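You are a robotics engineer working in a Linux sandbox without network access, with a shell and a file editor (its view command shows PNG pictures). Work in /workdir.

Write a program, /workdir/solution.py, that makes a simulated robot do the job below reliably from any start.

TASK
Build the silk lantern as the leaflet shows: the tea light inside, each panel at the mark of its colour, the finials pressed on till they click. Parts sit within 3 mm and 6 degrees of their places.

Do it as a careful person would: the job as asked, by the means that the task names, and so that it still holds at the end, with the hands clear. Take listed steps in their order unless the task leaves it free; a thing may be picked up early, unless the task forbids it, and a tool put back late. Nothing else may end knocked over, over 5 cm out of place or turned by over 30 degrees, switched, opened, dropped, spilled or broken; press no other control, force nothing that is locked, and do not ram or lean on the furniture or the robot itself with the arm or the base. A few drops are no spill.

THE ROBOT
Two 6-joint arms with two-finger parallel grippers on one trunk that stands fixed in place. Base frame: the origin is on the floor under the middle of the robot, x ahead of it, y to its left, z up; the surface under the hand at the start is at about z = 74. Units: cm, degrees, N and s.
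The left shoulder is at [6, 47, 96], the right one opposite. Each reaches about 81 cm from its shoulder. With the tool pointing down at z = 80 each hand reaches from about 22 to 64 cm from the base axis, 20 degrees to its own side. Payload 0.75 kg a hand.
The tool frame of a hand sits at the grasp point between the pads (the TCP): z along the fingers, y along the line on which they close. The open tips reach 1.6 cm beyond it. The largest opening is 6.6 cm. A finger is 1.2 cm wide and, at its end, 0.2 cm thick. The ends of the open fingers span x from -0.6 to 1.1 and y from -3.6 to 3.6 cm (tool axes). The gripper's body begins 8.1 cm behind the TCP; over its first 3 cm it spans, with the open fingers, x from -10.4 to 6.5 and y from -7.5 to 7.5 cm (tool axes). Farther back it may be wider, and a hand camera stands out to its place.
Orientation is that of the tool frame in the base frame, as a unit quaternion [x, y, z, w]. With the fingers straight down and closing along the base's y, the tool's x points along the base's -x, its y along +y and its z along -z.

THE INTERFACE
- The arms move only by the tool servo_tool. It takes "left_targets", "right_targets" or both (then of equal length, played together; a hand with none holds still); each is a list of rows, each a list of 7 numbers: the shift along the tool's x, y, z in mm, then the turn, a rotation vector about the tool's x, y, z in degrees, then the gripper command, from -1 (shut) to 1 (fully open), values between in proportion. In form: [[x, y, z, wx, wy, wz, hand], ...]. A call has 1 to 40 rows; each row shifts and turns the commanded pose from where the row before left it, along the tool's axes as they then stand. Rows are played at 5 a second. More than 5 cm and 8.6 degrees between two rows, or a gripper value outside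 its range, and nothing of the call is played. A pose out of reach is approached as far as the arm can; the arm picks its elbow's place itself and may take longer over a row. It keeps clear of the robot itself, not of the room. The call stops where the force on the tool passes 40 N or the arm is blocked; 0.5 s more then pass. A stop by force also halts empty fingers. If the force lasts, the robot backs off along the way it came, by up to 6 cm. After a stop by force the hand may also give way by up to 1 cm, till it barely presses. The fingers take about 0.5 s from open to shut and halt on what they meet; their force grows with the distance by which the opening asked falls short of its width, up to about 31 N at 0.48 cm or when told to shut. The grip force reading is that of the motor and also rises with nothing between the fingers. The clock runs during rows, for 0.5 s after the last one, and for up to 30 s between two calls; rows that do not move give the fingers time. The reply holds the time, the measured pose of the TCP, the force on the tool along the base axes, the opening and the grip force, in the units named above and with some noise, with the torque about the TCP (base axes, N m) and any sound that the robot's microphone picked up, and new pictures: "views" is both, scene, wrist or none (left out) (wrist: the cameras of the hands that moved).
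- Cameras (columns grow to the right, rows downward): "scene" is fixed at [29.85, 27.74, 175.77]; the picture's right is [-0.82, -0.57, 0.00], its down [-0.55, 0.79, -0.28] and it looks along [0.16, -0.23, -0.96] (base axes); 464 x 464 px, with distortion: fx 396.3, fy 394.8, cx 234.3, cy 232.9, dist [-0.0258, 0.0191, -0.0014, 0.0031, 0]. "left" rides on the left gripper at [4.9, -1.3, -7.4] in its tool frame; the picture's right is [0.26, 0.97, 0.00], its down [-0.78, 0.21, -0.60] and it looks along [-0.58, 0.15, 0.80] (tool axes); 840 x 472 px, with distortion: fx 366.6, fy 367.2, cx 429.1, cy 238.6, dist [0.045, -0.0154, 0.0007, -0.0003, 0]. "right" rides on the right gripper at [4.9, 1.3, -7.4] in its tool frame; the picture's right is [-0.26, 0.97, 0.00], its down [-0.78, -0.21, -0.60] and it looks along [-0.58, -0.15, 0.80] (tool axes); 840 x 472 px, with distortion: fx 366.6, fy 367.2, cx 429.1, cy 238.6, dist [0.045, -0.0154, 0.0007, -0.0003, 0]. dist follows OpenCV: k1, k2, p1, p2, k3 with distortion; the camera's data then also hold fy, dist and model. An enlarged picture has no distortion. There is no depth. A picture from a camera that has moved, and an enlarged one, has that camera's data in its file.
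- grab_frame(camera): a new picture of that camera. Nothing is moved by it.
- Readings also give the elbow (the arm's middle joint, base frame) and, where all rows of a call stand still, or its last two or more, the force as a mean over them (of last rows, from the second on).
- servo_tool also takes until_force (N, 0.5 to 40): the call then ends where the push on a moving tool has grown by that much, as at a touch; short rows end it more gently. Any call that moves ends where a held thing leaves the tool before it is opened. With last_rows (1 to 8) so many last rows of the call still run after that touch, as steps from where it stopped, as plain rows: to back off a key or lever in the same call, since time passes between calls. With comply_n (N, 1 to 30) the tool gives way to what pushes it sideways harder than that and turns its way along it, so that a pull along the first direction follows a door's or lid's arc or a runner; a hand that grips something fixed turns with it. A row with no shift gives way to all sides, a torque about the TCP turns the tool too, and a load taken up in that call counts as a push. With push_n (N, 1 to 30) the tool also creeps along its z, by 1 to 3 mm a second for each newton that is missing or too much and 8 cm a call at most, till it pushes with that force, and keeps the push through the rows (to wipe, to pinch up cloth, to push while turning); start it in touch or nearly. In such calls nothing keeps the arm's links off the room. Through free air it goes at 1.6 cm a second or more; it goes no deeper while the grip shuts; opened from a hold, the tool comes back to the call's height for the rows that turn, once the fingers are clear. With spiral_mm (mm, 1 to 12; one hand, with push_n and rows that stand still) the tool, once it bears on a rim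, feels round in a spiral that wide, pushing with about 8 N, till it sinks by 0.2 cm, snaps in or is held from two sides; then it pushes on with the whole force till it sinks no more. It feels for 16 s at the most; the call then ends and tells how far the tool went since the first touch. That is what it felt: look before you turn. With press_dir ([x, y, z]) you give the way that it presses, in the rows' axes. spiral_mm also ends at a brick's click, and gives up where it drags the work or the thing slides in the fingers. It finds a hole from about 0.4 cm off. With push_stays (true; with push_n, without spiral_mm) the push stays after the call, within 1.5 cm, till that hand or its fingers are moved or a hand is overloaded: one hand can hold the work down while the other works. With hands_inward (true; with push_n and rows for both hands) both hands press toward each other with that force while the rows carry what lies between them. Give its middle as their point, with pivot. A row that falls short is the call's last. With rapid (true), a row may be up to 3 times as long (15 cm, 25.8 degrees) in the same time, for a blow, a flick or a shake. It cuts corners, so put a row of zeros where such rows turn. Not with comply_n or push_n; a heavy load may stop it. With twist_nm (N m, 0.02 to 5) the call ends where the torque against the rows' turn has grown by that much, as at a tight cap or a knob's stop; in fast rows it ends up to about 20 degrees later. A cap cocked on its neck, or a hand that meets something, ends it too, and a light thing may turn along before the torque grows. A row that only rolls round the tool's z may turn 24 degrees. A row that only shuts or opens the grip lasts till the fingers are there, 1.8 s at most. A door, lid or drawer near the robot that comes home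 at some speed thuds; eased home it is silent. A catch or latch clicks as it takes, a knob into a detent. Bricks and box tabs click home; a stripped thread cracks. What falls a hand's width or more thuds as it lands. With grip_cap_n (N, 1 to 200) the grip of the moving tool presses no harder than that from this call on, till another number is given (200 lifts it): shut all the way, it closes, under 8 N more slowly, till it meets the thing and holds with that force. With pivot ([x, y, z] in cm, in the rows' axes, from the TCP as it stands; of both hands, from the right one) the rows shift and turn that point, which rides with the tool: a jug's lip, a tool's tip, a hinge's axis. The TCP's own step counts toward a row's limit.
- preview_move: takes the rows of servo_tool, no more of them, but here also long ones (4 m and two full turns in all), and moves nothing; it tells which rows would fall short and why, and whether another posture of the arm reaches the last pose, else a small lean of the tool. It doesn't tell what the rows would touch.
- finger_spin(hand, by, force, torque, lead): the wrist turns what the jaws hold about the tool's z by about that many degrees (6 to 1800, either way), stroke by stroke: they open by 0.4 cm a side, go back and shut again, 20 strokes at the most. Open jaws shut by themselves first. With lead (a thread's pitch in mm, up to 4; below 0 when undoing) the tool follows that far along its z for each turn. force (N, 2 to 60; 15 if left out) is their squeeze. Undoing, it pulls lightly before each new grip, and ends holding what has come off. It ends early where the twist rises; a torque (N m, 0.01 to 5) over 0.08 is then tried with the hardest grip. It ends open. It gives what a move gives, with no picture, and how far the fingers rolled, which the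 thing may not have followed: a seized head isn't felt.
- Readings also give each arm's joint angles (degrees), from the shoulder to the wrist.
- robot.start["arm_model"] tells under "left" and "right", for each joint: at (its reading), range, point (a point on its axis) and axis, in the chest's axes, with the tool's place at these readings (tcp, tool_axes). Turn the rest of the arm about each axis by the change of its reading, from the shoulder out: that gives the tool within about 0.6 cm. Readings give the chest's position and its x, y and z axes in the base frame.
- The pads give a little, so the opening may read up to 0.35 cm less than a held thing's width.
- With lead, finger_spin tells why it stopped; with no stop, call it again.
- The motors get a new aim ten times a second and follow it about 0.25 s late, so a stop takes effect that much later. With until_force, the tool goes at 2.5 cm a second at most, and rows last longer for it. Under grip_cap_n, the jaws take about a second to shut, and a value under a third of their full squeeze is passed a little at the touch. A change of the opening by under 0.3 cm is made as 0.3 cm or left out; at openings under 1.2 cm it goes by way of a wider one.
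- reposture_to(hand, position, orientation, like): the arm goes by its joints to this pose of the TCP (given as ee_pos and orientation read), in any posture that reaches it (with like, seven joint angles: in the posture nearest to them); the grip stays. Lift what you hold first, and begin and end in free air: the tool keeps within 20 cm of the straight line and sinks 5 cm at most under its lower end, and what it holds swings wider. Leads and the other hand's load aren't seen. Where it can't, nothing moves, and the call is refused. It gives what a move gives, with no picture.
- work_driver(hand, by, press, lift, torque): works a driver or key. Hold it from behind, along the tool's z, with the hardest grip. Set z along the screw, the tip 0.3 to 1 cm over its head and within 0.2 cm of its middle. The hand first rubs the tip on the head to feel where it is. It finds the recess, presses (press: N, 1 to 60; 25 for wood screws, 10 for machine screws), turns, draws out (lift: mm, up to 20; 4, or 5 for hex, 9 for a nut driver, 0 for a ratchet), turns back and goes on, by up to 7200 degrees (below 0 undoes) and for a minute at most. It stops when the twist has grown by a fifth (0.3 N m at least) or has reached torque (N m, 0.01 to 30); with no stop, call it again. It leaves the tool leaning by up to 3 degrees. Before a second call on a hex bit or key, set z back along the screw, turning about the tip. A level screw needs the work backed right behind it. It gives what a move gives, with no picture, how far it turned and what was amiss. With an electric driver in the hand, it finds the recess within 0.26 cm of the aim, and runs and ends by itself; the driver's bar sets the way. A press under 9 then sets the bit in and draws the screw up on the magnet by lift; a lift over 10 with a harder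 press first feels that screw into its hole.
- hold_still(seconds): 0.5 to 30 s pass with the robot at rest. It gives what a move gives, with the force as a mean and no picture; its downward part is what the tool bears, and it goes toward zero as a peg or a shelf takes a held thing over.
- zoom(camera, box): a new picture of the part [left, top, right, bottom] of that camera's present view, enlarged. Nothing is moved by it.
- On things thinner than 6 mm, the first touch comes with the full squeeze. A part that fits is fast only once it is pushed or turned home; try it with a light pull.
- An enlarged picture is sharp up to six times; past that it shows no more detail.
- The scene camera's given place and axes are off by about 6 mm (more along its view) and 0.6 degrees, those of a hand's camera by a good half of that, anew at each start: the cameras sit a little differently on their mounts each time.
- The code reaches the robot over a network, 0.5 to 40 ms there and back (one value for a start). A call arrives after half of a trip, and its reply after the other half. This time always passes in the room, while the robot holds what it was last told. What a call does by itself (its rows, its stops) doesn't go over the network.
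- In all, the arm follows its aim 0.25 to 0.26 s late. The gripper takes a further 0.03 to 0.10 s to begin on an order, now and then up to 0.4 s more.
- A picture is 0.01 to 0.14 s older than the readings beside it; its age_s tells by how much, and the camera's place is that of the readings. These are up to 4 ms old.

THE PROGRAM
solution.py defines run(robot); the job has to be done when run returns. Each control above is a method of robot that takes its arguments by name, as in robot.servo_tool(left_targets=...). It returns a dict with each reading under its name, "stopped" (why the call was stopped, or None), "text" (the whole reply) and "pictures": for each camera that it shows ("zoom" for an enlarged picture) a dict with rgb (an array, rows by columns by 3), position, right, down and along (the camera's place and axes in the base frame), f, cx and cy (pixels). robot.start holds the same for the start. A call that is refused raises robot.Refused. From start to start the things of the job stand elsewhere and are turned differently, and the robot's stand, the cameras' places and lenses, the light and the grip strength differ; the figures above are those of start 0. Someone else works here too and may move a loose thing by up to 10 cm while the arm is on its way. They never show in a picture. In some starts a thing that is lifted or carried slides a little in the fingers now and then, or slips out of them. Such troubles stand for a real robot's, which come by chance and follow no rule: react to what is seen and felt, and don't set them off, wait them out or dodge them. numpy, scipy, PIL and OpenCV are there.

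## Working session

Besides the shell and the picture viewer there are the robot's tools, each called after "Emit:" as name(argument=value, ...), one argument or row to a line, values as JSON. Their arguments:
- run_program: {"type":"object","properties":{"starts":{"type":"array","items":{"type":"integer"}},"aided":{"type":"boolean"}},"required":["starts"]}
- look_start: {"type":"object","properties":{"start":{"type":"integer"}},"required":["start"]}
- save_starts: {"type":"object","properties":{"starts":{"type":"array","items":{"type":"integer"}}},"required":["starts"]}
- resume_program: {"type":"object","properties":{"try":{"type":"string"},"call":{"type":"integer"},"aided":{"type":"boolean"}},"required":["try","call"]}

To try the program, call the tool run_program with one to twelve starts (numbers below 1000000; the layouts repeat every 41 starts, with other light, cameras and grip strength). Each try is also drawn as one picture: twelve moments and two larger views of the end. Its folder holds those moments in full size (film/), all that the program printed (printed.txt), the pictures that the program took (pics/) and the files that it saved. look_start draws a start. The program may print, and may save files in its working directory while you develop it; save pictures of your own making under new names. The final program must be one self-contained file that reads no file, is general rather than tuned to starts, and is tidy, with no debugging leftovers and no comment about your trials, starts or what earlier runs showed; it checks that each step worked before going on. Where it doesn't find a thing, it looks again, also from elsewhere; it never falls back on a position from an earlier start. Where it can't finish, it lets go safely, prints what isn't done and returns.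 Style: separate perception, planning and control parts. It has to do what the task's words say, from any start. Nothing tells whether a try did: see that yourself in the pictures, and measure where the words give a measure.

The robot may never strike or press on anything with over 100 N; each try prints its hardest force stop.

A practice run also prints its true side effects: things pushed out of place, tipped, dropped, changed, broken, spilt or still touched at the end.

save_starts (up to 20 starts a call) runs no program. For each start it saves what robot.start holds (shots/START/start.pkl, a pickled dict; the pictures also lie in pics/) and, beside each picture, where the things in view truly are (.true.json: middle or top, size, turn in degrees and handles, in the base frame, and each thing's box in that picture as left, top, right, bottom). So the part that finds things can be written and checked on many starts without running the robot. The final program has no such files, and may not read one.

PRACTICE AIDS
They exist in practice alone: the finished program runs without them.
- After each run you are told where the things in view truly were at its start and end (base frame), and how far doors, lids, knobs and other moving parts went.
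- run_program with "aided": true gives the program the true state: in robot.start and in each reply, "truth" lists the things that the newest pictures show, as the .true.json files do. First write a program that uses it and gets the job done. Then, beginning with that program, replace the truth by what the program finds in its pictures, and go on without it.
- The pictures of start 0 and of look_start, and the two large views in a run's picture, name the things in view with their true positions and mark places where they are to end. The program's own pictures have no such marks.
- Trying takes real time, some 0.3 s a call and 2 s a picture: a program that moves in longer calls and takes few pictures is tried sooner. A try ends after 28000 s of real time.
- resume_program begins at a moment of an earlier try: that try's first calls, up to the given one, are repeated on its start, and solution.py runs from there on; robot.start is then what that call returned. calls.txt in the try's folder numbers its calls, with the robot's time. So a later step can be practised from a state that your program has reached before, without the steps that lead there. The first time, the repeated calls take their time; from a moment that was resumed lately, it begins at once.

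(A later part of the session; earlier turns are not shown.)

Emit:
run_program(
  starts=[6151,6153,6158,6160,6161,6163,6164,6166,6167,6168,6169,6170],
)

```text
start 6151: the program ran to its end; ended at 1477 s after 900 calls; force stops 0; side effects: none; picture: runs/031_start6151/film.png
truly, at the start (base frame, cm): lantern base middle [46.9, 1.7, 80.3], turned -154.0 degrees; grooved post middle [48.5, -19.7, 79.5], turned -80.0 degrees; grooved post middle [54.8, -18.5, 79.5], turned -80.0 degrees; grooved post middle [49.5, -25.6, 79.5], turned -80.0 degrees; grooved post middle [55.9, -24.4, 79.5], turned -80.0 degrees; battery tea light middle [29.7, 29.4, 76.4], turned 164.0 degrees; red silk panel middle [44.9, 22.5, 79.3], turned -90.0 degrees; blue silk panel middle [55.9, 22.5, 79.3], turned -90.0 degrees; black silk panel middle [50.4, 22.5, 79.3], turned -90.0 degrees; yellow silk panel middle [39.4, 22.5, 79.3], turned -90.0 degrees; lantern top frame middle [38.7, -29.1, 76.4], turned -80.0 degrees; gold finial middle [51.0, -31.1, 75.8], turned 100.0 degrees; gold finial middle [54.8, -30.3, 75.8], turned -107.0 degrees; gold finial middle [51.9, -36.0, 75.8], turned 100.0 degrees; gold finial middle [60.2, -38.0, 74.9], turned 9.0 degrees; post board middle [45.4, -27.8, 75.2], turned -80.0 degrees
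truly, at the end (base frame, cm): lantern base middle [33.2, 0.7, 80.3], turned 165.0 degrees; grooved post middle [36.7, -5.4, 80.1], turned 166.0 degrees; battery tea light middle [33.2, 0.7, 77.1], turned 95.0 degrees; black silk panel middle [31.8, -4.1, 80.3], turned -15.0 degrees; yellow silk panel middle [38.0, -0.6, 80.3], turned -105.0 degrees; lantern top frame middle [33.1, 0.7, 85.3], turned 165.0 degrees; gold finial middle [39.3, 4.3, 86.8], turned 83.0 degrees; gold finial middle [36.7, -5.4, 86.8], turned -89.0 degrees; gold finial middle [29.6, 6.8, 86.8], turned -134.0 degrees; gold finial middle [27.1, -2.9, 86.8], turned -151.0 degrees; post board middle [45.3, -27.8, 75.2], turned -80.0 degrees; panel board middle [45.0, 22.5, 75.3], turned -90.0 degrees
The lantern is built.
calls 900 pictures 209 t 1476.7 real 2396 s, in calls 1814 s

start 6153: the program ran to its end; ended at 1544 s after 986 calls; force stops 0; side effects: none; picture: runs/031_start6153/film.png
truly, at the start (base frame, cm): lantern base middle [33.4, 12.6, 80.3], turned 87.0 degrees; grooved post middle [44.5, -8.0, 79.5], turned -90.0 degrees; grooved post middle [51.0, -8.0, 79.5], turned -90.0 degrees; grooved post middle [44.5, -14.0, 79.5], turned -90.0 degrees; grooved post middle [51.0, -14.0, 79.5], turned -90.0 degrees; battery tea light middle [29.8, 25.3, 76.7], turned 8.0 degrees; red silk panel middle [41.7, 33.2, 79.3], turned -82.0 degrees; blue silk panel middle [52.6, 34.6, 79.3], turned -82.0 degrees; black silk panel middle [47.2, 33.9, 79.3], turned -82.0 degrees; yellow silk panel middle [36.3, 32.5, 79.3], turned -82.0 degrees; lantern top frame middle [33.2, -15.5, 76.4], turned -90.0 degrees; gold finial middle [45.8, -17.8, 75.8],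 turned -111.0 degrees; gold finial middle [50.8, -19.7, 75.8], turned 90.0 degrees; gold finial middle [46.1, -23.6, 75.8], turned -103.0 degrees; gold finial middle [50.0, -28.0, 75.0], turned 157.0 degrees; post board middle [40.0, -15.5, 75.2], turned -90.0 degrees
truly, at the end (base frame, cm): lantern base middle [27.9, 5.1, 80.3], turned 85.0 degrees; grooved post middle [33.4, 9.6, 80.1], turned -97.0 degrees; grooved post middle [22.5, 0.6, 80.1], turned -95.0 degrees; grooved post middle [23.4, 10.6, 80.1], turned -96.0 degrees; grooved post middle [32.4, -0.3, 80.1], turned -6.0 degrees; battery tea light middle [27.9, 5.2, 77.1], turned -162.0 degrees; red silk panel middle [32.9, 4.7, 80.3], turned 85.0 degrees; blue silk panel middle [28.4, 10.1, 80.3], turned -5.0 degrees; black silk panel middle [22.9, 5.6, 80.3], turned 84.0 degrees; yellow silk panel middle [27.4, 0.1, 80.3], turned 175.0 degrees; lantern top frame middle [27.9, 5.1, 85.3], turned 174.0 degrees; gold finial middle [23.4, 10.6, 86.8], turned 2.0 degrees; gold finial middle [22.5, 0.6, 86.8], turned 25.0 degrees; gold finial middle [33.4, 9.6, 86.8], turned 3.0 degrees; gold finial middle [32.4, -0.3, 86.8], turned -66.0 degrees; panel board middle [41.8, 33.2, 75.3], turned -82.0 degrees
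The lantern is built.
calls 986 pictures 214 t 1544.1 real 2583 s, in calls 1998 s

start 6158: the program ran to its end; ended at 1715 s after 1125 calls; force stops 0; side effects: none; picture: runs/031_start6158/film.png
truly, at the start (base frame, cm): lantern base middle [49.1, -1.8, 80.3], turned -132.0 degrees; grooved post middle [47.7, -18.4, 79.5], turned -90.0 degrees; grooved post middle [54.2, -18.5, 79.5], turned -90.0 degrees; grooved post middle [47.7, -24.4, 79.5], turned -90.0 degrees; grooved post middle [54.2, -24.5, 79.5], turned -90.0 degrees; battery tea light middle [32.1, 23.7, 76.7], turned 98.0 degrees; red silk panel middle [44.9, 17.5, 79.3], turned -90.0 degrees; blue silk panel middle [55.9, 17.5, 79.3], turned -90.0 degrees; black silk panel middle [50.4, 17.5, 79.3], turned -90.0 degrees; yellow silk panel middle [39.4, 17.5, 79.3], turned -90.0 degrees; lantern top frame middle [36.4, -25.9, 76.4], turned -90.0 degrees; gold finial middle [48.2, -30.1, 75.8], turned 90.0 degrees; gold finial middle [54.0, -30.2, 75.8], turned 90.0 degrees; gold finial middle [46.9, -33.4, 75.8], turned -166.0 degrees; gold finial middle [54.0, -35.2, 75.8], turned 90.0 degrees; post board middle [43.2, -25.9, 75.2], turned -90.0 degrees
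truly, at the end (base frame, cm): lantern base middle [33.9, 0.8, 80.3], turned -82.0 degrees; grooved post middle [28.2, 5.1, 80.1], turned -82.0 degrees; grooved post middle [29.6, -4.8, 80.1], turned -172.0 degrees; grooved post middle [38.1, 6.5, 80.1], turned -81.0 degrees; grooved post middle [39.5, -3.4, 80.1], turned -172.0 degrees; battery tea light middle [33.8, 0.8, 77.1], turned -87.0 degrees; red silk panel middle [28.9, 0.1, 80.3], turned -82.0 degrees; blue silk panel middle [34.5, -4.1, 80.3], turned 8.0 degrees; black silk panel middle [38.8, 1.5, 80.3], turned -82.0 degrees; yellow silk panel middle [33.1, 5.8, 80.3], turned 8.0 degrees; lantern top frame middle [33.8, 0.9, 85.3], turned -172.0 degrees; gold finial middle [39.5, -3.4, 86.8], turned 39.0 degrees; gold finial middle [29.6, -4.8, 86.8], turned -177.0 degrees; gold finial middle [38.1, 6.5, 86.8], turned 125.0 degrees; gold finial middle [28.2, 5.1, 86.8], turned -179.0 degrees; post board middle [43.2, -25.9, 75.2], turned -90.0 degrees
The lantern is built.
calls 1125 pictures 220 t 1714.6 real 3019 s, in calls 2448 s

start 6160: the program ran to its end; ended at 1478 s after 966 calls; force stops 0; side effects: none; picture: runs/031_start6160/film.png
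truly, at the start (base frame, cm): lantern base middle [53.6, 4.0, 80.3], turned -8.0 degrees; grooved post middle [49.3, -14.2, 79.5], turned -84.0 degrees; grooved post middle [55.8, -13.6, 79.5], turned -84.0 degrees; grooved post middle [49.9, -20.2, 79.5], turned -84.0 degrees; grooved post middle [56.4, -19.6, 79.5], turned -84.0 degrees; battery tea light middle [30.7, 24.8, 76.4], turned 79.0 degrees; red silk panel middle [45.8, 25.1, 79.3], turned -83.0 degrees; blue silk panel middle [56.7, 26.4, 79.3], turned -83.0 degrees; black silk panel middle [51.3, 25.8, 79.3], turned -83.0 degrees; yellow silk panel middle [40.4, 24.5, 79.3], turned -83.0 degrees; lantern top frame middle [38.8, -22.8, 76.4], turned -84.0 degrees; gold finial middle [51.0, -25.8, 75.8], turned 96.0 degrees; gold finial middle [56.7, -25.3, 75.8], turned 96.0 degrees; gold finial middle [54.7, -31.5, 75.8], turned 139.0 degrees; gold finial middle [59.1, -31.4, 75.8], turned 113.0 degrees; post board middle [45.6, -22.1, 75.2], turned -84.0 degrees
truly, at the end (base frame, cm): lantern base middle [34.3, 0.6, 80.3], turned -27.0 degrees; grooved post middle [27.6, -1.6, 80.2], turned 63.0 degrees; grooved post middle [41.0, 2.9, 80.2], turned -117.0 degrees; grooved post middle [36.6, -6.1, 80.1], turned -26.0 degrees; battery tea light middle [34.3, 0.6, 77.1], turned -115.0 degrees; red silk panel middle [32.0, -3.8, 80.3], turned 153.0 degrees; blue silk panel middle [38.7, -1.7, 80.3], turned -117.0 degrees; black silk panel middle [36.6, 5.1, 80.3], turned -27.0 degrees; yellow silk panel middle [29.8, 2.9, 80.3], turned -117.0 degrees; lantern top frame middle [34.3, 0.6, 85.3], turned 64.0 degrees; gold finial middle [41.0, 2.8, 86.8], turned 65.0 degrees; gold finial middle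 [36.5, -6.1, 86.8], turned 118.0 degrees; gold finial middle [32.1, 7.3, 86.8], turned -130.0 degrees; gold finial middle [27.6, -1.6, 86.8], turned -176.0 degrees; panel board middle [45.9, 25.2, 75.3], turned -83.0 degrees; post board middle [45.6, -22.1, 75.2], turned -84.0 degrees
The lantern is built.
calls 966 pictures 210 t 1477.7 real 2587 s, in calls 2002 s

start 6161: the program ran to its end; ended at 1698 s after 1036 calls; force stops 0; side effects: none; picture: runs/031_start6161/film.png
truly, at the start (base frame, cm): lantern base middle [52.4, 1.5, 80.3], turned 130.0 degrees; grooved post middle [51.9, -17.4, 79.5], turned -90.0 degrees; grooved post middle [58.4, -17.3, 79.5], turned -90.0 degrees; grooved post middle [52.0, -23.4, 79.5], turned -90.0 degrees; grooved post middle [58.5, -23.3, 79.5], turned -90.0 degrees; battery tea light middle [36.0, 17.3, 76.4], turned 143.0 degrees; red silk panel middle [45.0, 24.2, 79.3], turned -103.0 degrees; blue silk panel middle [55.8, 21.8, 79.3], turned -103.0 degrees; black silk panel middle [50.4, 23.0, 79.3], turned -103.0 degrees; yellow silk panel middle [39.7, 25.5, 79.3], turned -103.0 degrees; lantern top frame middle [40.7, -24.9, 76.4], turned -90.0 degrees; gold finial middle [49.7, -28.8, 75.8], turned 64.0 degrees; gold finial middle [58.3, -29.0, 75.8], turned 90.0 degrees; gold finial middle [49.9, -32.6, 75.8], turned -132.0 degrees; gold finial middle [60.2, -38.4, 75.0], turned 68.0 degrees; post board middle [47.5, -24.9, 75.2], turned -90.0 degrees
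truly, at the end (base frame, cm): lantern base middle [32.6, 1.7, 80.3], turned -176.0 degrees; grooved post middle [27.9, -3.6, 80.1], turned -86.0 degrees; grooved post middle [37.2, 7.1, 80.1], turned -86.0 degrees; grooved post middle [37.9, -2.9, 80.1], turned 4.0 degrees; battery tea light middle [32.5, 1.9, 77.1], turned 68.0 degrees; red silk panel middle [32.2, 6.7, 80.3], turned 3.0 degrees; black silk panel middle [32.9, -3.2, 80.3], turned 4.0 degrees; yellow silk panel middle [37.5, 2.1, 80.3], turned 94.0 degrees; lantern top frame middle [32.5, 1.7, 85.3], turned 4.0 degrees; gold finial middle [37.9, -2.9, 86.8], turned 67.0 degrees; gold finial middle [27.2, 6.4, 86.8], turned 136.0 degrees; gold finial middle [37.2, 7.1, 86.8], turned 1.0 degrees; gold finial middle [27.9, -3.6, 86.8], turned 126.0 degrees; panel board middle [45.2, 24.2, 75.3], turned -103.0 degrees; post board middle [47.5, -24.9, 75.2], turned -90.0 degrees
Trouble: the base lies otherwise than it seemed
Trouble: no clear way
The lantern is built.
calls 1036 pictures 222 t 1697.6 real 2822 s, in calls 2247 s

start 6163: the program ran to its end; ended at 1763 s after 1234 calls; force stops 0; side effects: none; picture: runs/031_start6163/film.png
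truly, at the start (base frame, cm): lantern base middle [38.9, 9.3, 80.3], turned 28.0 degrees; grooved post middle [46.7, -10.1, 79.5], turned -87.0 degrees; grooved post middle [53.2, -9.8, 79.5], turned -87.0 degrees; grooved post middle [47.1, -16.1, 79.5], turned -87.0 degrees; grooved post middle [53.6, -15.8, 79.5], turned -87.0 degrees; battery tea light middle [35.7, 35.6, 76.7], turned -99.0 degrees; red silk panel middle [46.4, 33.9, 79.3], turned -99.0 degrees; blue silk panel middle [57.3, 32.1, 79.3], turned -99.0 degrees; black silk panel middle [51.8, 33.0, 79.3], turned -99.0 degrees; yellow silk panel middle [41.0, 34.7, 79.3], turned -99.0 degrees; lantern top frame middle [35.9, -18.3, 76.4], turned -87.0 degrees; gold finial middle [47.9, -21.8, 75.8], turned 93.0 degrees; gold finial middle [53.7, -21.5, 75.8], turned 93.0 degrees; gold finial middle [48.2, -26.8, 75.8], turned 93.0 degrees; gold finial middle [56.9, -26.8, 75.8], turned 120.0 degrees; panel board middle [46.5, 33.9, 75.3], turned -99.0 degrees
truly, at the end (base frame, cm): lantern base middle [33.9, 2.5, 80.3], turned 12.0 degrees; grooved post middle [37.6, 8.5, 80.1], turned -78.0 degrees; grooved post middle [30.0, -3.5, 80.1], turned -78.0 degrees; grooved post middle [39.8, -1.3, 80.1], turned -167.0 degrees; grooved post middle [27.9, 6.3, 80.1], turned 13.0 degrees; battery tea light middle [33.9, 2.5, 77.1], turned 13.0 degrees; red silk panel middle [35.0, -2.4, 80.3], turned -168.0 degrees; blue silk panel middle [38.7, 3.6, 80.3], turned -78.0 degrees; black silk panel middle [32.8, 7.4, 80.3], turned 12.0 degrees; yellow silk panel middle [29.0, 1.4, 80.3], turned 102.0 degrees; lantern top frame middle [33.9, 2.4, 85.3], turned -168.0 degrees; gold finial middle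 [39.8, -1.3, 86.8], turned 60.0 degrees; gold finial middle [27.9, 6.3, 86.8], turned 131.0 degrees; gold finial middle [37.7, 8.5, 86.8], turned 42.0 degrees; gold finial middle [30.1, -3.5, 86.8], turned -139.0 degrees; panel board middle [46.6, 33.8, 75.3], turned -99.0 degrees
The lantern is built.
calls 1234 pictures 235 t 1763.4 real 2952 s, in calls 2380 s

start 6164: the program ran to its end; ended at 1642 s after 1088 calls; force stops 0; side effects: none; picture: runs/031_start6164/film.png
truly, at the start (base frame, cm): lantern base middle [48.3, 1.3, 80.3], turned -4.0 degrees; grooved post middle [55.0, -17.2, 79.5], turned -93.0 degrees; grooved post middle [61.5, -17.5, 79.5], turned -93.0 degrees; grooved post middle [54.7, -23.2, 79.5], turned -93.0 degrees; grooved post middle [61.2, -23.5, 79.5], turned -93.0 degrees; battery tea light middle [36.7, 17.1, 76.7], turned -52.0 degrees; red silk panel middle [49.9, 19.5, 79.3], turned -85.0 degrees; blue silk panel middle [60.9, 20.4, 79.3], turned -85.0 degrees; black silk panel middle [55.4, 19.9, 79.3], turned -85.0 degrees; yellow silk panel middle [44.4, 19.0, 79.3], turned -85.0 degrees; lantern top frame middle [43.3, -24.1, 76.4], turned -93.0 degrees; gold finial middle [54.9, -28.9, 75.8], turned 87.0 degrees; gold finial middle [60.7, -29.2, 75.8], turned 87.0 degrees; gold finial middle [56.1, -33.1, 75.8], turned 172.0 degrees; gold finial middle [60.4, -34.2, 75.8], turned 87.0 degrees; panel board middle [50.0, 19.5, 75.3], turned -85.0 degrees
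truly, at the end (base frame, cm): lantern base middle [38.9, 0.3, 80.3], turned -8.0 degrees; grooved post middle [44.5, 4.7, 80.1], turned -7.0 degrees; grooved post middle [34.6, 6.0, 80.1], turned -7.0 degrees; grooved post middle [43.2, -5.3, 80.1], turned -98.0 degrees; battery tea light middle [38.8, 0.4, 77.1], turned 175.0 degrees; red silk panel middle [38.2, -4.6, 80.3], turned -7.0 degrees; blue silk panel middle [43.8, -0.3, 80.3], turned -97.0 degrees; black silk panel middle [39.5, 5.3, 80.3], turned -8.0 degrees; lantern top frame middle [38.8, 0.4, 85.3], turned 82.0 degrees; gold finial middle [44.5, 4.6, 86.8], turned 70.0 degrees; gold finial middle [33.3, -4.0, 86.8], turned 180.0 degrees; gold finial middle [34.6, 6.0, 86.8], turned 176.0 degrees; gold finial middle [43.2, -5.3, 86.8], turned 123.0 degrees; post board middle [50.1, -24.4, 75.2], turned -93.0 degrees; panel board middle [50.0, 19.5, 75.3], turned -85.0 degrees
The lantern is built.
calls 1088 pictures 215 t 1642.5 real 2696 s, in calls 2139 s

start 6166: the program ran to its end; ended at 1617 s after 1017 calls; force stops 1, the hardest at 40 N; side effects: none; picture: runs/031_start6166/film.png
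truly, at the start (base frame, cm): lantern base middle [47.7, 7.3, 80.3], turned -144.0 degrees; grooved post middle [50.3, -14.4, 79.5], turned -95.0 degrees; grooved post middle [56.7, -14.9, 79.5], turned -95.0 degrees; grooved post middle [49.8, -20.4, 79.5], turned -95.0 degrees; grooved post middle [56.3, -20.9, 79.5], turned -95.0 degrees; battery tea light middle [38.0, 36.5, 76.3], turned 8.0 degrees; red silk panel middle [44.9, 27.5, 79.3], turned -90.0 degrees; blue silk panel middle [55.9, 27.5, 79.3], turned -90.0 degrees; black silk panel middle [50.4, 27.5, 79.3], turned -90.0 degrees; yellow silk panel middle [39.4, 27.5, 79.3], turned -90.0 degrees; lantern top frame middle [38.4, -21.0, 76.4], turned -95.0 degrees; gold finial middle [49.8, -26.1, 75.8], turned 85.0 degrees; gold finial middle [56.0, -28.0, 75.8], turned -153.0 degrees; gold finial middle [49.5, -33.0, 75.8], turned 85.0 degrees; gold finial middle [58.2, -32.9, 75.8], turned 130.0 degrees; post board middle [45.2, -21.5, 75.2], turned -95.0 degrees
truly, at the end (base frame, cm): lantern base middle [33.5, 1.1, 80.3], turned 175.0 degrees; grooved post middle [29.0, 6.5, 80.1], turned -5.0 degrees; grooved post middle [28.1, -3.5, 80.1], turned -95.0 degrees; grooved post middle [38.0, -4.4, 80.1], turned -5.0 degrees; battery tea light middle [33.5, 1.1, 77.1], turned 91.0 degrees; red silk panel middle [34.0, 6.0, 80.3], turned 175.0 degrees; black silk panel middle [33.0, -4.0, 80.3], turned 175.0 degrees; yellow silk panel middle [38.5, 0.5, 80.3], turned 85.0 degrees; lantern top frame middle [33.5, 1.0, 85.3], turned 175.0 degrees; gold finial middle [29.0, 6.5, 86.8], turned 175.0 degrees; gold finial middle [28.1, -3.5, 86.8], turned 167.0 degrees; gold finial middle [38.9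, 5.6, 86.8], turned 33.0 degrees; gold finial middle [38.1, -4.4, 86.8], turned -158.0 degrees; panel board middle [44.8, 27.5, 75.3], turned -90.0 degrees; post board middle [45.2, -21.5, 75.2], turned -95.0 degrees
Trouble: the base is not where it was
The lantern is built.
calls 1017 pictures 217 t 1617.1 real 2761 s, in calls 2167 s

start 6167: the program ran to its end; ended at 1433 s after 862 calls; force stops 0; side effects: none; picture: runs/031_start6167/film.png
truly, at the start (base frame, cm): lantern base middle [45.1, 0.0, 80.3], turned 106.0 degrees; grooved post middle [47.3, -17.8, 79.5], turned -90.0 degrees; grooved post middle [53.8, -17.8, 79.5], turned -90.0 degrees; grooved post middle [47.3, -23.8, 79.5], turned -90.0 degrees; grooved post middle [53.8, -23.8, 79.5], turned -90.0 degrees; battery tea light middle [31.4, 18.9, 76.7], turned -40.0 degrees; red silk panel middle [45.5, 21.6, 79.3], turned -105.0 degrees; blue silk panel middle [56.1, 18.8, 79.3], turned -105.0 degrees; black silk panel middle [50.8, 20.2, 79.3], turned -105.0 degrees; yellow silk panel middle [40.2, 23.0, 79.3], turned -105.0 degrees; lantern top frame middle [36.0, -25.2, 76.4], turned -90.0 degrees; gold finial middle [50.5, -28.4, 75.8], turned -177.0 degrees; gold finial middle [55.2, -31.0, 75.8], turned -91.0 degrees; gold finial middle [52.5, -38.3, 75.0], turned -153.0 degrees; gold finial middle [53.6, -34.5, 75.8], turned 90.0 degrees; panel board middle [45.6, 21.6, 75.3], turned -105.0 degrees
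truly, at the end (base frame, cm): lantern base middle [32.9, 3.0, 80.3], turned 69.0 degrees; grooved post middle [26.4, 0.1, 80.1], turned -21.0 degrees; grooved post middle [39.4, 5.9, 80.1], turned -111.0 degrees; grooved post middle [35.8, -3.5, 80.1], turned 159.0 degrees; battery tea light middle [32.9, 3.1, 77.1], turned 113.0 degrees; red silk panel middle [37.6, 1.2, 80.3], turned -111.0 degrees; blue silk panel middle [34.7, 7.6, 80.3], turned -21.0 degrees; yellow silk panel middle [31.0, -1.6, 80.3], turned 159.0 degrees; lantern top frame middle [32.9, 3.0, 85.3], turned 159.0 degrees; gold finial middle [39.4, 5.9, 86.8], turned -83.0 degrees; gold finial middle [26.5, 0.2, 86.8], turned -31.0 degrees; gold finial middle [30.1, 9.5, 86.8], turned 2.0 degrees; gold finial middle [35.8, -3.4, 86.8], turned 11.0 degrees; post board middle [42.8, -25.3, 75.2], turned -90.0 degrees; panel board middle [45.5, 21.6, 75.3], turned -105.0 degrees
The lantern is built.
calls 862 pictures 208 t 1433.1 real 2321 s, in calls 1754 s

start 6168: the program ran to its end; ended at 1581 s after 1035 calls; force stops 0; side effects: none; picture: runs/031_start6168/film.png
truly, at the start (base frame, cm): lantern base middle [49.9, -0.2, 80.3], turned 15.0 degrees; grooved post middle [46.6, -16.0, 79.5], turned -85.0 degrees; grooved post middle [53.1, -15.5, 79.5], turned -85.0 degrees; grooved post middle [47.1, -22.0, 79.5], turned -85.0 degrees; grooved post middle [53.6, -21.5, 79.5], turned -85.0 degrees; battery tea light middle [37.7, 31.3, 76.7], turned -58.0 degrees; red silk panel middle [46.4, 23.2, 79.3], turned -100.0 degrees; blue silk panel middle [57.2, 21.3, 79.3], turned -100.0 degrees; black silk panel middle [51.8, 22.2, 79.3], turned -100.0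 degrees; yellow silk panel middle [41.0, 24.1, 79.3], turned -100.0 degrees; lantern top frame middle [36.0, -24.4, 76.4], turned -85.0 degrees; gold finial middle [50.7, -29.9, 75.8], turned 51.0 degrees; gold finial middle [55.7, -27.1, 75.8], turned 180.0 degrees; gold finial middle [43.8, -38.4, 75.0], turned -6.0 degrees; gold finial middle [54.3, -32.1, 75.8], turned 95.0 degrees; post board middle [42.7, -23.9, 75.2], turned -85.0 degrees
truly, at the end (base frame, cm): lantern base middle [33.2, -0.7, 80.3], turned -11.0 degrees; grooved post middle [29.3, 5.1, 80.1], turned -11.0 degrees; grooved post middle [27.3, -4.7, 80.1], turned -11.0 degrees; grooved post middle [39.0, 3.2, 80.1], turned -99.0 degrees; grooved post middle [37.1, -6.6, 80.1], turned 168.0 degrees; battery tea light middle [33.2, -0.8, 77.1], turned 69.0 degrees; red silk panel middle [32.2, -5.6, 80.3], turned 169.0 degrees; blue silk panel middle [38.0, -1.7, 80.3], turned -102.0 degrees; black silk panel middle [34.1, 4.2, 80.3], turned -11.0 degrees; yellow silk panel middle [28.3, 0.2, 80.3], turned 79.0 degrees; lantern top frame middle [33.2, -0.8, 85.3], turned 169.0 degrees; gold finial middle [29.2, 5.1, 86.8], turned 139.0 degrees; gold finial middle [27.3, -4.7, 86.8], turned 179.0 degrees; gold finial middle [39.0, 3.2, 86.8], turned 132.0 degrees; gold finial middle [37.1, -6.6, 86.8], turned 94.0 degrees; post board middle [42.7, -23.9, 75.2], turned -85.0 degrees
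Trouble: the base is not where it was
The lantern is built.
calls 1035 pictures 212 t 1580.8 real 2674 s, in calls 2083 s

start 6169: the program ran to its end; ended at 1489 s after 930 calls; force stops 0; side effects: none; picture: runs/031_start6169/film.png
truly, at the start (base frame, cm): lantern base middle [51.7, 3.3, 80.3], turned -63.0 degrees; grooved post middle [49.6, -14.7, 79.5], turned -91.0 degrees; grooved post middle [56.1, -14.8, 79.5], turned -91.0 degrees; grooved post middle [49.5, -20.7, 79.5], turned -91.0 degrees; grooved post middle [56.0, -20.8, 79.5], turned -91.0 degrees; battery tea light middle [35.0, 25.1, 76.7], turned 96.0 degrees; red silk panel middle [45.7, 25.7, 79.3], turned -77.0 degrees; blue silk panel middle [56.4, 28.2, 79.3], turned -77.0 degrees; black silk panel middle [51.0, 26.9, 79.3], turned -77.0 degrees; yellow silk panel middle [40.3, 24.4, 79.3], turned -77.0 degrees; lantern top frame middle [38.1, -21.9, 76.4], turned -91.0 degrees; gold finial middle [51.5, -27.2, 75.8], turned 22.0 degrees; gold finial middle [55.6, -26.5, 75.8], turned 89.0 degrees; gold finial middle [46.5, -31.1, 75.8], turned 9.0 degrees; gold finial middle [55.9, -30.3, 75.8], turned -159.0 degrees; panel board middle [45.8, 25.7, 75.3], turned -77.0 degrees
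truly, at the end (base frame, cm): lantern base middle [31.9, 2.8, 80.3], turned -4.0 degrees; grooved post middle [36.6, -2.5, 80.1], turned -93.0 degrees; grooved post middle [26.6, -1.9, 80.1], turned -94.0 degrees; grooved post middle [37.3, 7.5, 80.1], turned -94.0 degrees; grooved post middle [27.3, 8.1, 80.1], turned -93.0 degrees; battery tea light middle [32.0, 2.8, 77.1], turned 118.0 degrees; red silk panel middle [31.6, -2.2, 80.3], turned -4.0 degrees; black silk panel middle [32.2, 7.8, 80.3], turned -4.0 degrees; yellow silk panel middle [26.9, 3.1, 80.3], turned -94.0 degrees; lantern top frame middle [31.9, 2.8, 85.3], turned 87.0 degrees; gold finial middle [27.2, 8.1, 86.8], turned 122.0 degrees; gold finial middle [26.6, -1.9, 86.8], turned 171.0 degrees; gold finial middle [37.2, 7.5, 86.8], turned 134.0 degrees; gold finial middle [36.6, -2.5, 86.8], turned -124.0 degrees; panel board middle [45.7, 25.7, 75.3], turned -76.0 degrees; post board middle [44.9, -22.1, 75.2], turned -91.0 degrees
The lantern is built.
calls 930 pictures 214 t 1488.5 real 2485 s, in calls 1927 s

start 6170: the program ran to its end; ended at 1522 s after 978 calls; force stops 0; side effects: none; picture: runs/031_start6170/film.png
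truly, at the start (base frame, cm): lantern base middle [46.8, 2.7, 80.3], turned 31.0 degrees; grooved post middle [50.3, -15.6, 79.5], turned -97.0 degrees; grooved post middle [56.7, -16.4, 79.5], turned -97.0 degrees; grooved post middle [49.5, -21.6, 79.5], turned -97.0 degrees; grooved post middle [56.0, -22.3, 79.5], turned -97.0 degrees; battery tea light middle [34.8, 20.3, 76.7], turned 138.0 degrees; red silk panel middle [46.2, 25.3, 79.3], turned -81.0 degrees; blue silk panel middle [57.0, 27.0, 79.3], turned -81.0 degrees; black silk panel middle [51.6, 26.1, 79.3], turned -81.0 degrees; yellow silk panel middle [40.7, 24.4, 79.3], turned -81.0 degrees; lantern top frame middle [38.1, -21.7, 76.4], turned -97.0 degrees; gold finial middle [49.3, -27.3, 75.8], turned 83.0 degrees; gold finial middle [53.9, -32.0, 75.8], turned -106.0 degrees; gold finial middle [48.9, -37.7, 75.0], turned -139.0 degrees; gold finial middle [54.1, -38.3, 75.0], turned 107.0 degrees; post board middle [44.9, -22.5, 75.2], turned -97.0 degrees
truly, at the end (base frame, cm): lantern base middle [32.8, 3.9, 80.3], turned 6.0 degrees; grooved post middle [27.3, 8.3, 80.1], turned 7.0 degrees; grooved post middle [28.4, -1.6, 80.1], turned -83.0 degrees; grooved post middle [37.2, 9.4, 80.1], turned -83.0 degrees; grooved post middle [38.4, -0.5, 80.1], turned -174.0 degrees; battery tea light middle [32.8, 4.0, 77.1], turned 36.0 degrees; red silk panel middle [33.4, -1.0, 80.3], turned 6.0 degrees; blue silk panel middle [37.8, 4.4, 80.3], turned -83.0 degrees; black silk panel middle [32.2, 8.9, 80.3], turned 6.0 degrees; yellow silk panel middle [27.9, 3.3, 80.3], turned -83.0 degrees; lantern top frame middle [32.8, 3.9, 85.3], turned -173.0 degrees; gold finial middle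 [37.2, 9.5, 86.8], turned 57.0 degrees; gold finial middle [27.3, 8.3, 86.8], turned 3.0 degrees; gold finial middle [38.3, -0.5, 86.8], turned 164.0 degrees; gold finial middle [28.4, -1.6, 86.8], turned 105.0 degrees; post board middle [44.8, -22.6, 75.2], turned -97.0 degrees
The lantern is built.
calls 978 pictures 211 t 1522.4 real 2630 s, in calls 2066 s
```

```bash
cd /workdir && df -h /workdir | tail -1 && ls runs | tail -12 && for d in runs/031_*; do echo "$d LAG:$(grep -c LAG $d/notes.txt) STOP:$(grep -c STOPPED $d/notes.txt) $(grep TROUBLE $d/notes.txt | cut -d' ' -f1,4- | tr '\n' ';')"; done; grep -h LAG runs/031_*/notes.txt | cut -c1-170 | head -30; grep -B4 -A3 "passed its limit" runs/031_start6166/notes.txt | cut -c1-190
```

```text
/dev/vda        252G   56G   26G  69% /
031_start6151
031_start6153
031_start6158
031_start6160
031_start6161
031_start6163
031_start6164
031_start6166
031_start6167
031_start6168
031_start6169
031_start6170
runs/031_start6151 LAG:5 STOP:0 
runs/031_start6153 LAG:2 STOP:1 
runs/031_start6158 LAG:6 STOP:1 
runs/031_start6160 LAG:8 STOP:2 
runs/031_start6161 LAG:5 STOP:2 33 the base lies otherwise than it seemed;654 no clear way;
runs/031_start6163 LAG:1 STOP:1 
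runs/031_start6164 LAG:15 STOP:0 
runs/031_start6166 LAG:5 STOP:3 32 the base is not where it was;
runs/031_start6167 LAG:1 STOP:0 
runs/031_start6168 LAG:2 STOP:0 33 the base is not where it was;
runs/031_start6169 LAG:6 STOP:0 
runs/031_start6170 LAG:0 STOP:2 
137 t301.6 LAG [-0.09 -0.8   1.41  0.03 -0.51 -0.32] [-0.  0.  0. -0.  0.  0.] [2.9 3.9 1.4]
672 t1072.4 LAG [ 0.23  0.91 -1.31  0.02  0.72 -0.06] [-0.  0.  0.  0.  0.  0.] [1.2 1.  1.8]
678 t1085.9 LAG [ 0.3  -0.05 -0.21 -0.23 -0.14  1.55] [ 0.  0. -0.  0.  0.  0.] [ 6.6 -0.4 -1.7]
684 t1098.5 LAG [ 0.26  0.79 -1.27  0.21  0.5   0.08] [ 0. -0.  0.  0. -0.  0.] [-11.6  -1.7   0. ]
776 t1277.5 LAG [-0.04  0.54 -1.44 -0.14  0.51 -0.02] [ 0.  0.  0. -0. -0.  0.] [-4.4 -9.7 -0.8]
133 t299.8 LAG [-0.19  0.15  0.   -1.03 -0.11  1.22] [ 0.  0. -0.  0.  0.  0.] [0.8 0.7 2.8]
134 t304.5 LAG [-0.15 -0.64  1.38  0.03 -0.96  0.13] [ 0.  0.  0. -0. -0. -0.] [ -6.8 -13.   -4.2]
541 t861.0 LAG [ 0.    0.58 -1.24 -0.08  0.68 -0.08] [ 0.  0.  0. -0.  0.  0.] [-9.2 11.7 -3.1]
586 t937.0 LAG [ 0.18  0.81 -1.54  0.13  0.74  1.05] [0. 0. 0. 0. 0. 0.] [ 1.  -3.7  2.3]
601 t954.4 LAG [ 0.05  0.46 -1.48  0.29  1.01  0.97] [0. 0. 0. 0. 0. 0.] [-4.6 13.7 -2.3]
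949 t1470.8 LAG [ 0.05 -0.52  1.42  0.17 -0.75 -0.34] [ 0.  0.  0.  0.  0. -0.] [1.  2.4 3.1]
952 t1474.8 LAG [ 0.02 -0.4   1.52  0.03 -0.91 -0.04] [ 0.  0.  0.  0. -0.  0.] [ 5.7 10.9 -0.2]
1034 t1558.7 LAG [-0.78  1.06 -1.52  0.    0.88 -0.42] [ 0.  0.  0.  0.  0. -0.] [5.4 1.3 1.3]
31 t95.5 LAG [-0.19 -0.34  1.31  0.36 -0.86 -0.75] [ 0. -0.  0.  0.  0.  0.] [-11.2  -9.1  -1.5]
55 t150.1 LAG [-0.36 -0.1   0.61  1.23 -0.24 -1.67] [-0.  0.  0. -0. -0.  0.] [-3.4  2.5  3.1]
67 t176.5 LAG [-0.07  0.67 -1.59 -0.6   0.85  0.09] [ 0.  0. -0.  0. -0.  0.] [ 0.7 -0.8  2.6]
520 t816.5 LAG [-0.07 -0.84  1.36 -0.14 -0.62  0.47] [0. 0. 0. 0. 0. 0.] [ 11.6 -13.2   2.6]
609 t959.9 LAG [-0.16  0.68 -1.29 -0.44  1.17 -0.15] [0. 0. 0. 0. 0. 0.] [-3.3 -2.2  3.3]
618 t982.2 LAG [ 0.12 -1.22  1.56  0.62 -1.14 -0.65] [0. 0. 0. 0. 0. 0.] [4.  0.  2.3]
720 t1137.7 LAG [ 0.12 -0.73  1.25 -0.47 -0.79  0.51] [ 0.  0. -0.  0.  0. -0.] [1.9 0.7 2.4]
893 t1367.9 LAG [ 0.04  0.53 -1.35  0.12  0.85 -0.06] [ 0.04 -0.06  0.    0.    0.5   0.  ] [1.6 0.7 1.7]
158 t359.7 LAG [ 0.03  0.75 -1.46  0.06  0.68 -0.09] [-0.  0.  0.  0. -0.  0.] [ -8.7 -12.8  -3.4]
176 t377.1 LAG [-0.11  0.69 -1.26  0.16  0.61 -0.24] [0. 0. 0. 0. 0. 0.] [6.3 9.2 1.6]
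317 t580.5 LAG [ 0.01 -0.7   1.38 -0.09 -0.68  0.02] [-0.  0.  0.  0.  0.  0.] [ 3.   1.6 -3.9]
534 t923.8 LAG [ 0.13 -0.61  1.24  0.27 -0.55 -0.26] [ 0.  0.  0.  0.  0. -0.] [  5.57 -14.69   2.47]
722 t1224.5 LAG [-0.16 -0.02  0.25  1.47 -0.14 -1.72] [ 0.  0. -0. -0.  0. -0.] [0.9 0.9 0.4]
611 t920.1 LAG [-0.04  0.37 -1.42 -0.18  1.08  0.12] [-0.  0.  0. -0.  0.  0.] [-1.4  0.2  2.2]
120 t264.3 LAG [ 0.06 -0.55  1.38 -0.07 -0.74  0.08] [0. 0. 0. 0. 0. 0.] [ -9.7 -12.5  -4.3]
291 t480.9 LAG [-0.04 -1.05  1.99  0.06 -1.1   0.  ] [0. 0. 0. 0. 0. 0.] [3.  1.6 3.1]
293 t483.4 LAG [-0.03 -0.33  1.37 -0.03 -0.7   0.34] [-0. -0.  0.  0. -0.  0.] [-12.9  -8.2  -1.3]
760 t1231.8 press [-2.05 -0.29 -3.23 -8.  ] [ 1.4   1.35 15.5 ] False
761 t1232.7 press [-1.68 -0.3  -3.25 -6.  ] [-13.42   0.3   16.4 ] False
762 t1233.7 press [-0.08  0.01 -3.15 -4.  ] [-14.97   1.45  18.1 ] False
763 t1234.6 press [ 3.28  0.27 -2.76 -2.  ] [-16.23   1.01  20.3 ] False
764 t1235.5 STOPPED stopped in row 2 (right hand): the force on the tool passed its limit at 40 N (the readings are from after the stop); the commanded pose is now the measured one
770 t1242.1   fit base m 0.79 seen 1467 like 0.62 sur 46 [ 3.4  2.8 -0.1  0.  -0.   2.2]
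770 t1242.1   fit top frame m 0.81 seen 1344 like 0.83 sur 12 [ 0.8 -0.7 -0.6  0.1  0.1 -0.3]
770 t1242.1   fit finial m 0.80 seen 174 like 0.96 sur 7 [-0.3 -0.9  1.6 -0.  -0.2 -0. ]
```

View /workdir/runs/031_start6161/film.png

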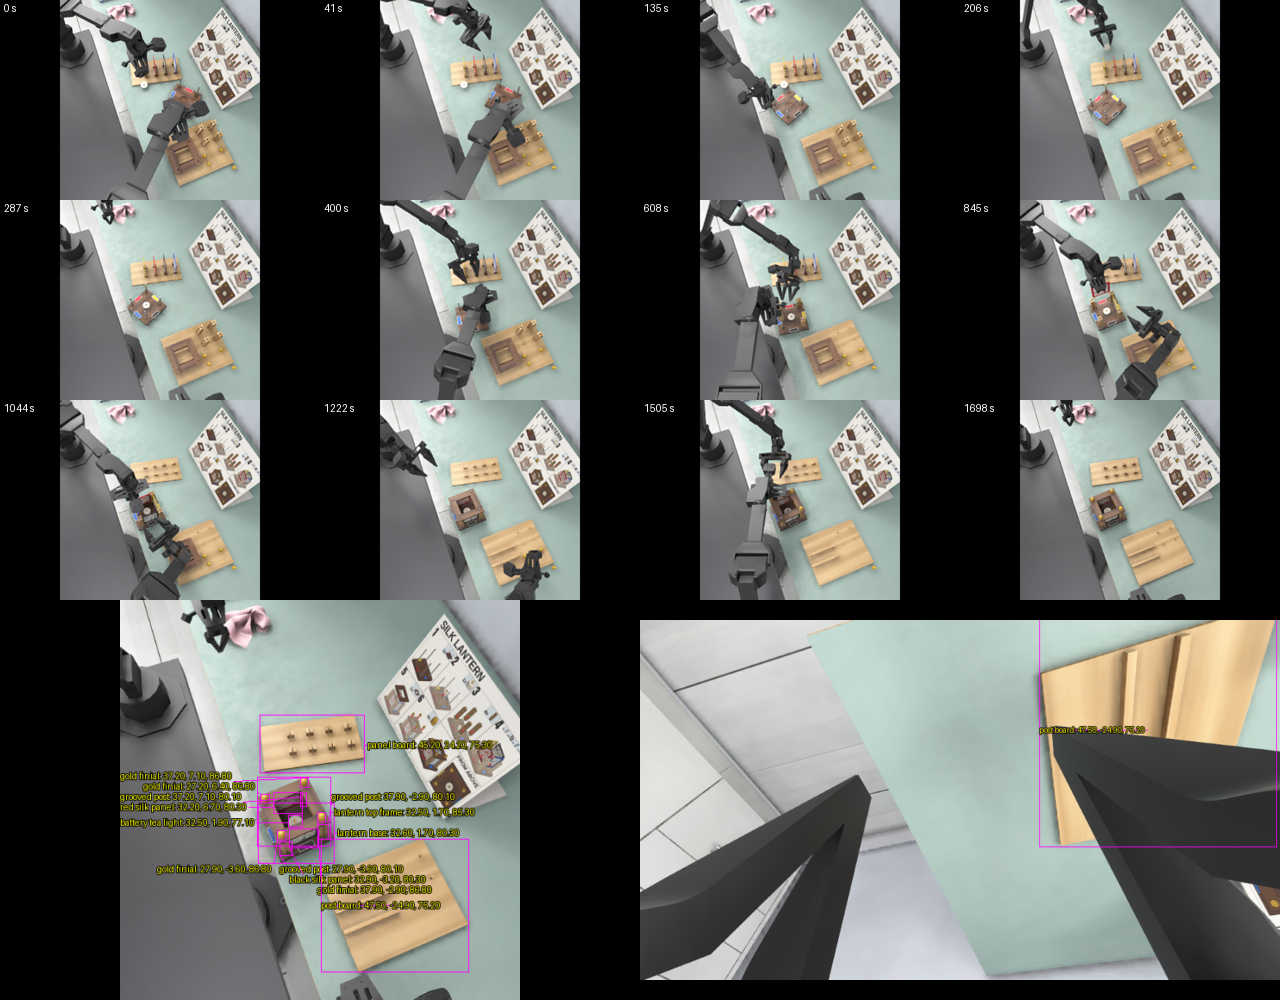

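```bash
cd /workdir && for d in runs/02[89]_start* runs/030_start*; do find $d \( -name "raw_*.png" -o -name "fit_*.jpg" \) -delete; rm -rf $d/pics; done; for d in runs/0[012]*_start* runs/030_start*; do ls $d/state_*.pkl 2>/dev/null | sort -t_ -k3 -n | tail -n +2 | xargs -r rm; done; rm -rf runs/031_start*/pics; du -sh runs; df -h /workdir | tail -1; awk '$1>=640 && $1<=662' runs/031_start6161/notes.txt | grep -v -E " home |  fit " | cut -c1-170; for d in runs/031_*; do echo $d $(grep -E "RESULT .* finial|PRESSED" $d/notes.txt | awk '{print $3 ":" $4}' | sed 's/RESULT/r/;s/PRESSED/P/' | tr '\n' ' ') "threads:" $(grep -c entered $d/notes.txt) "feel:" $(grep -c "since the first touch" $d/notes.txt); done
```

```text
16G	runs
/dev/vda        252G   17G   65G  21% /
642 t1063.8 RESULT False blue panel [ 0.87 -0.27  0.76] []
642 t1063.8 CHECKPOINT 
642 t1063.8 PLAN top frame [ 41.38 -24.75  76.49] right tilt -0.0 [0.3 5.1 1.8] 0 0.02
645 t1077.6 drift [0.03 0.01 0.01] [ 0.1 -0.  -0.1]
647 t1080.3 drift [0.03 0.02 0.01] [ 0.1 -0.  -0. ]
648 t1081.8 reach [-1.1 -1.3 -7.7] [2.2 1.5 1.5]
649 t1082.8 reach [-0.5 -0.8 -2.8] [2.5 1.6 1.8]
650 t1083.7 reach [-0.2 -0.3 -0.4] [1.9 1.1 2.2]
651 t1084.8 gap 2.89
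651 t1084.8 held [-0.1 -0.2  0.2 -0.1 -0.1 -0.3]
652 t1086.4 watch [39.11 10.38 89.94] [-0.65 -0.75 -0.16]
654 t1096.8 TROUBLE no clear way
654 t1096.8 CHECKPOINT 
654 t1096.8 PLAN top frame [ 41.62 -24.43  78.83] right tilt 0.12 [0.29 5.1  1.82] 0 0.05
654 t1096.8 watch [22.54 17.37 99.19] [ 0.51 -0.59 -0.62]
runs/031_start6151 r:True r:True r:True r:True threads: 14 feel: 0
runs/031_start6153 r:False P:True r:True r:True r:True threads: 14 feel: 1
runs/031_start6158 r:False P:True r:False P:True r:False P:True r:True threads: 14 feel: 1
runs/031_start6160 r:True r:False P:True r:True r:True threads: 14 feel: 2
runs/031_start6161 r:False P:True r:True r:True r:False P:True threads: 15 feel: 2
runs/031_start6163 r:False P:True r:True r:True r:False P:True threads: 18 feel: 1
runs/031_start6164 r:True r:True r:True r:False P:True threads: 14 feel: 0
runs/031_start6166 r:False P:True r:True r:True r:False P:True threads: 15 feel: 2
runs/031_start6167 r:True r:True r:True r:True threads: 14 feel: 0
runs/031_start6168 r:True r:False P:True r:False P:True r:True threads: 15 feel: 0
runs/031_start6169 r:False P:True r:True r:True r:True threads: 14 feel: 0
runs/031_start6170 r:True r:True r:False P:True r:True threads: 14 feel: 2
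```

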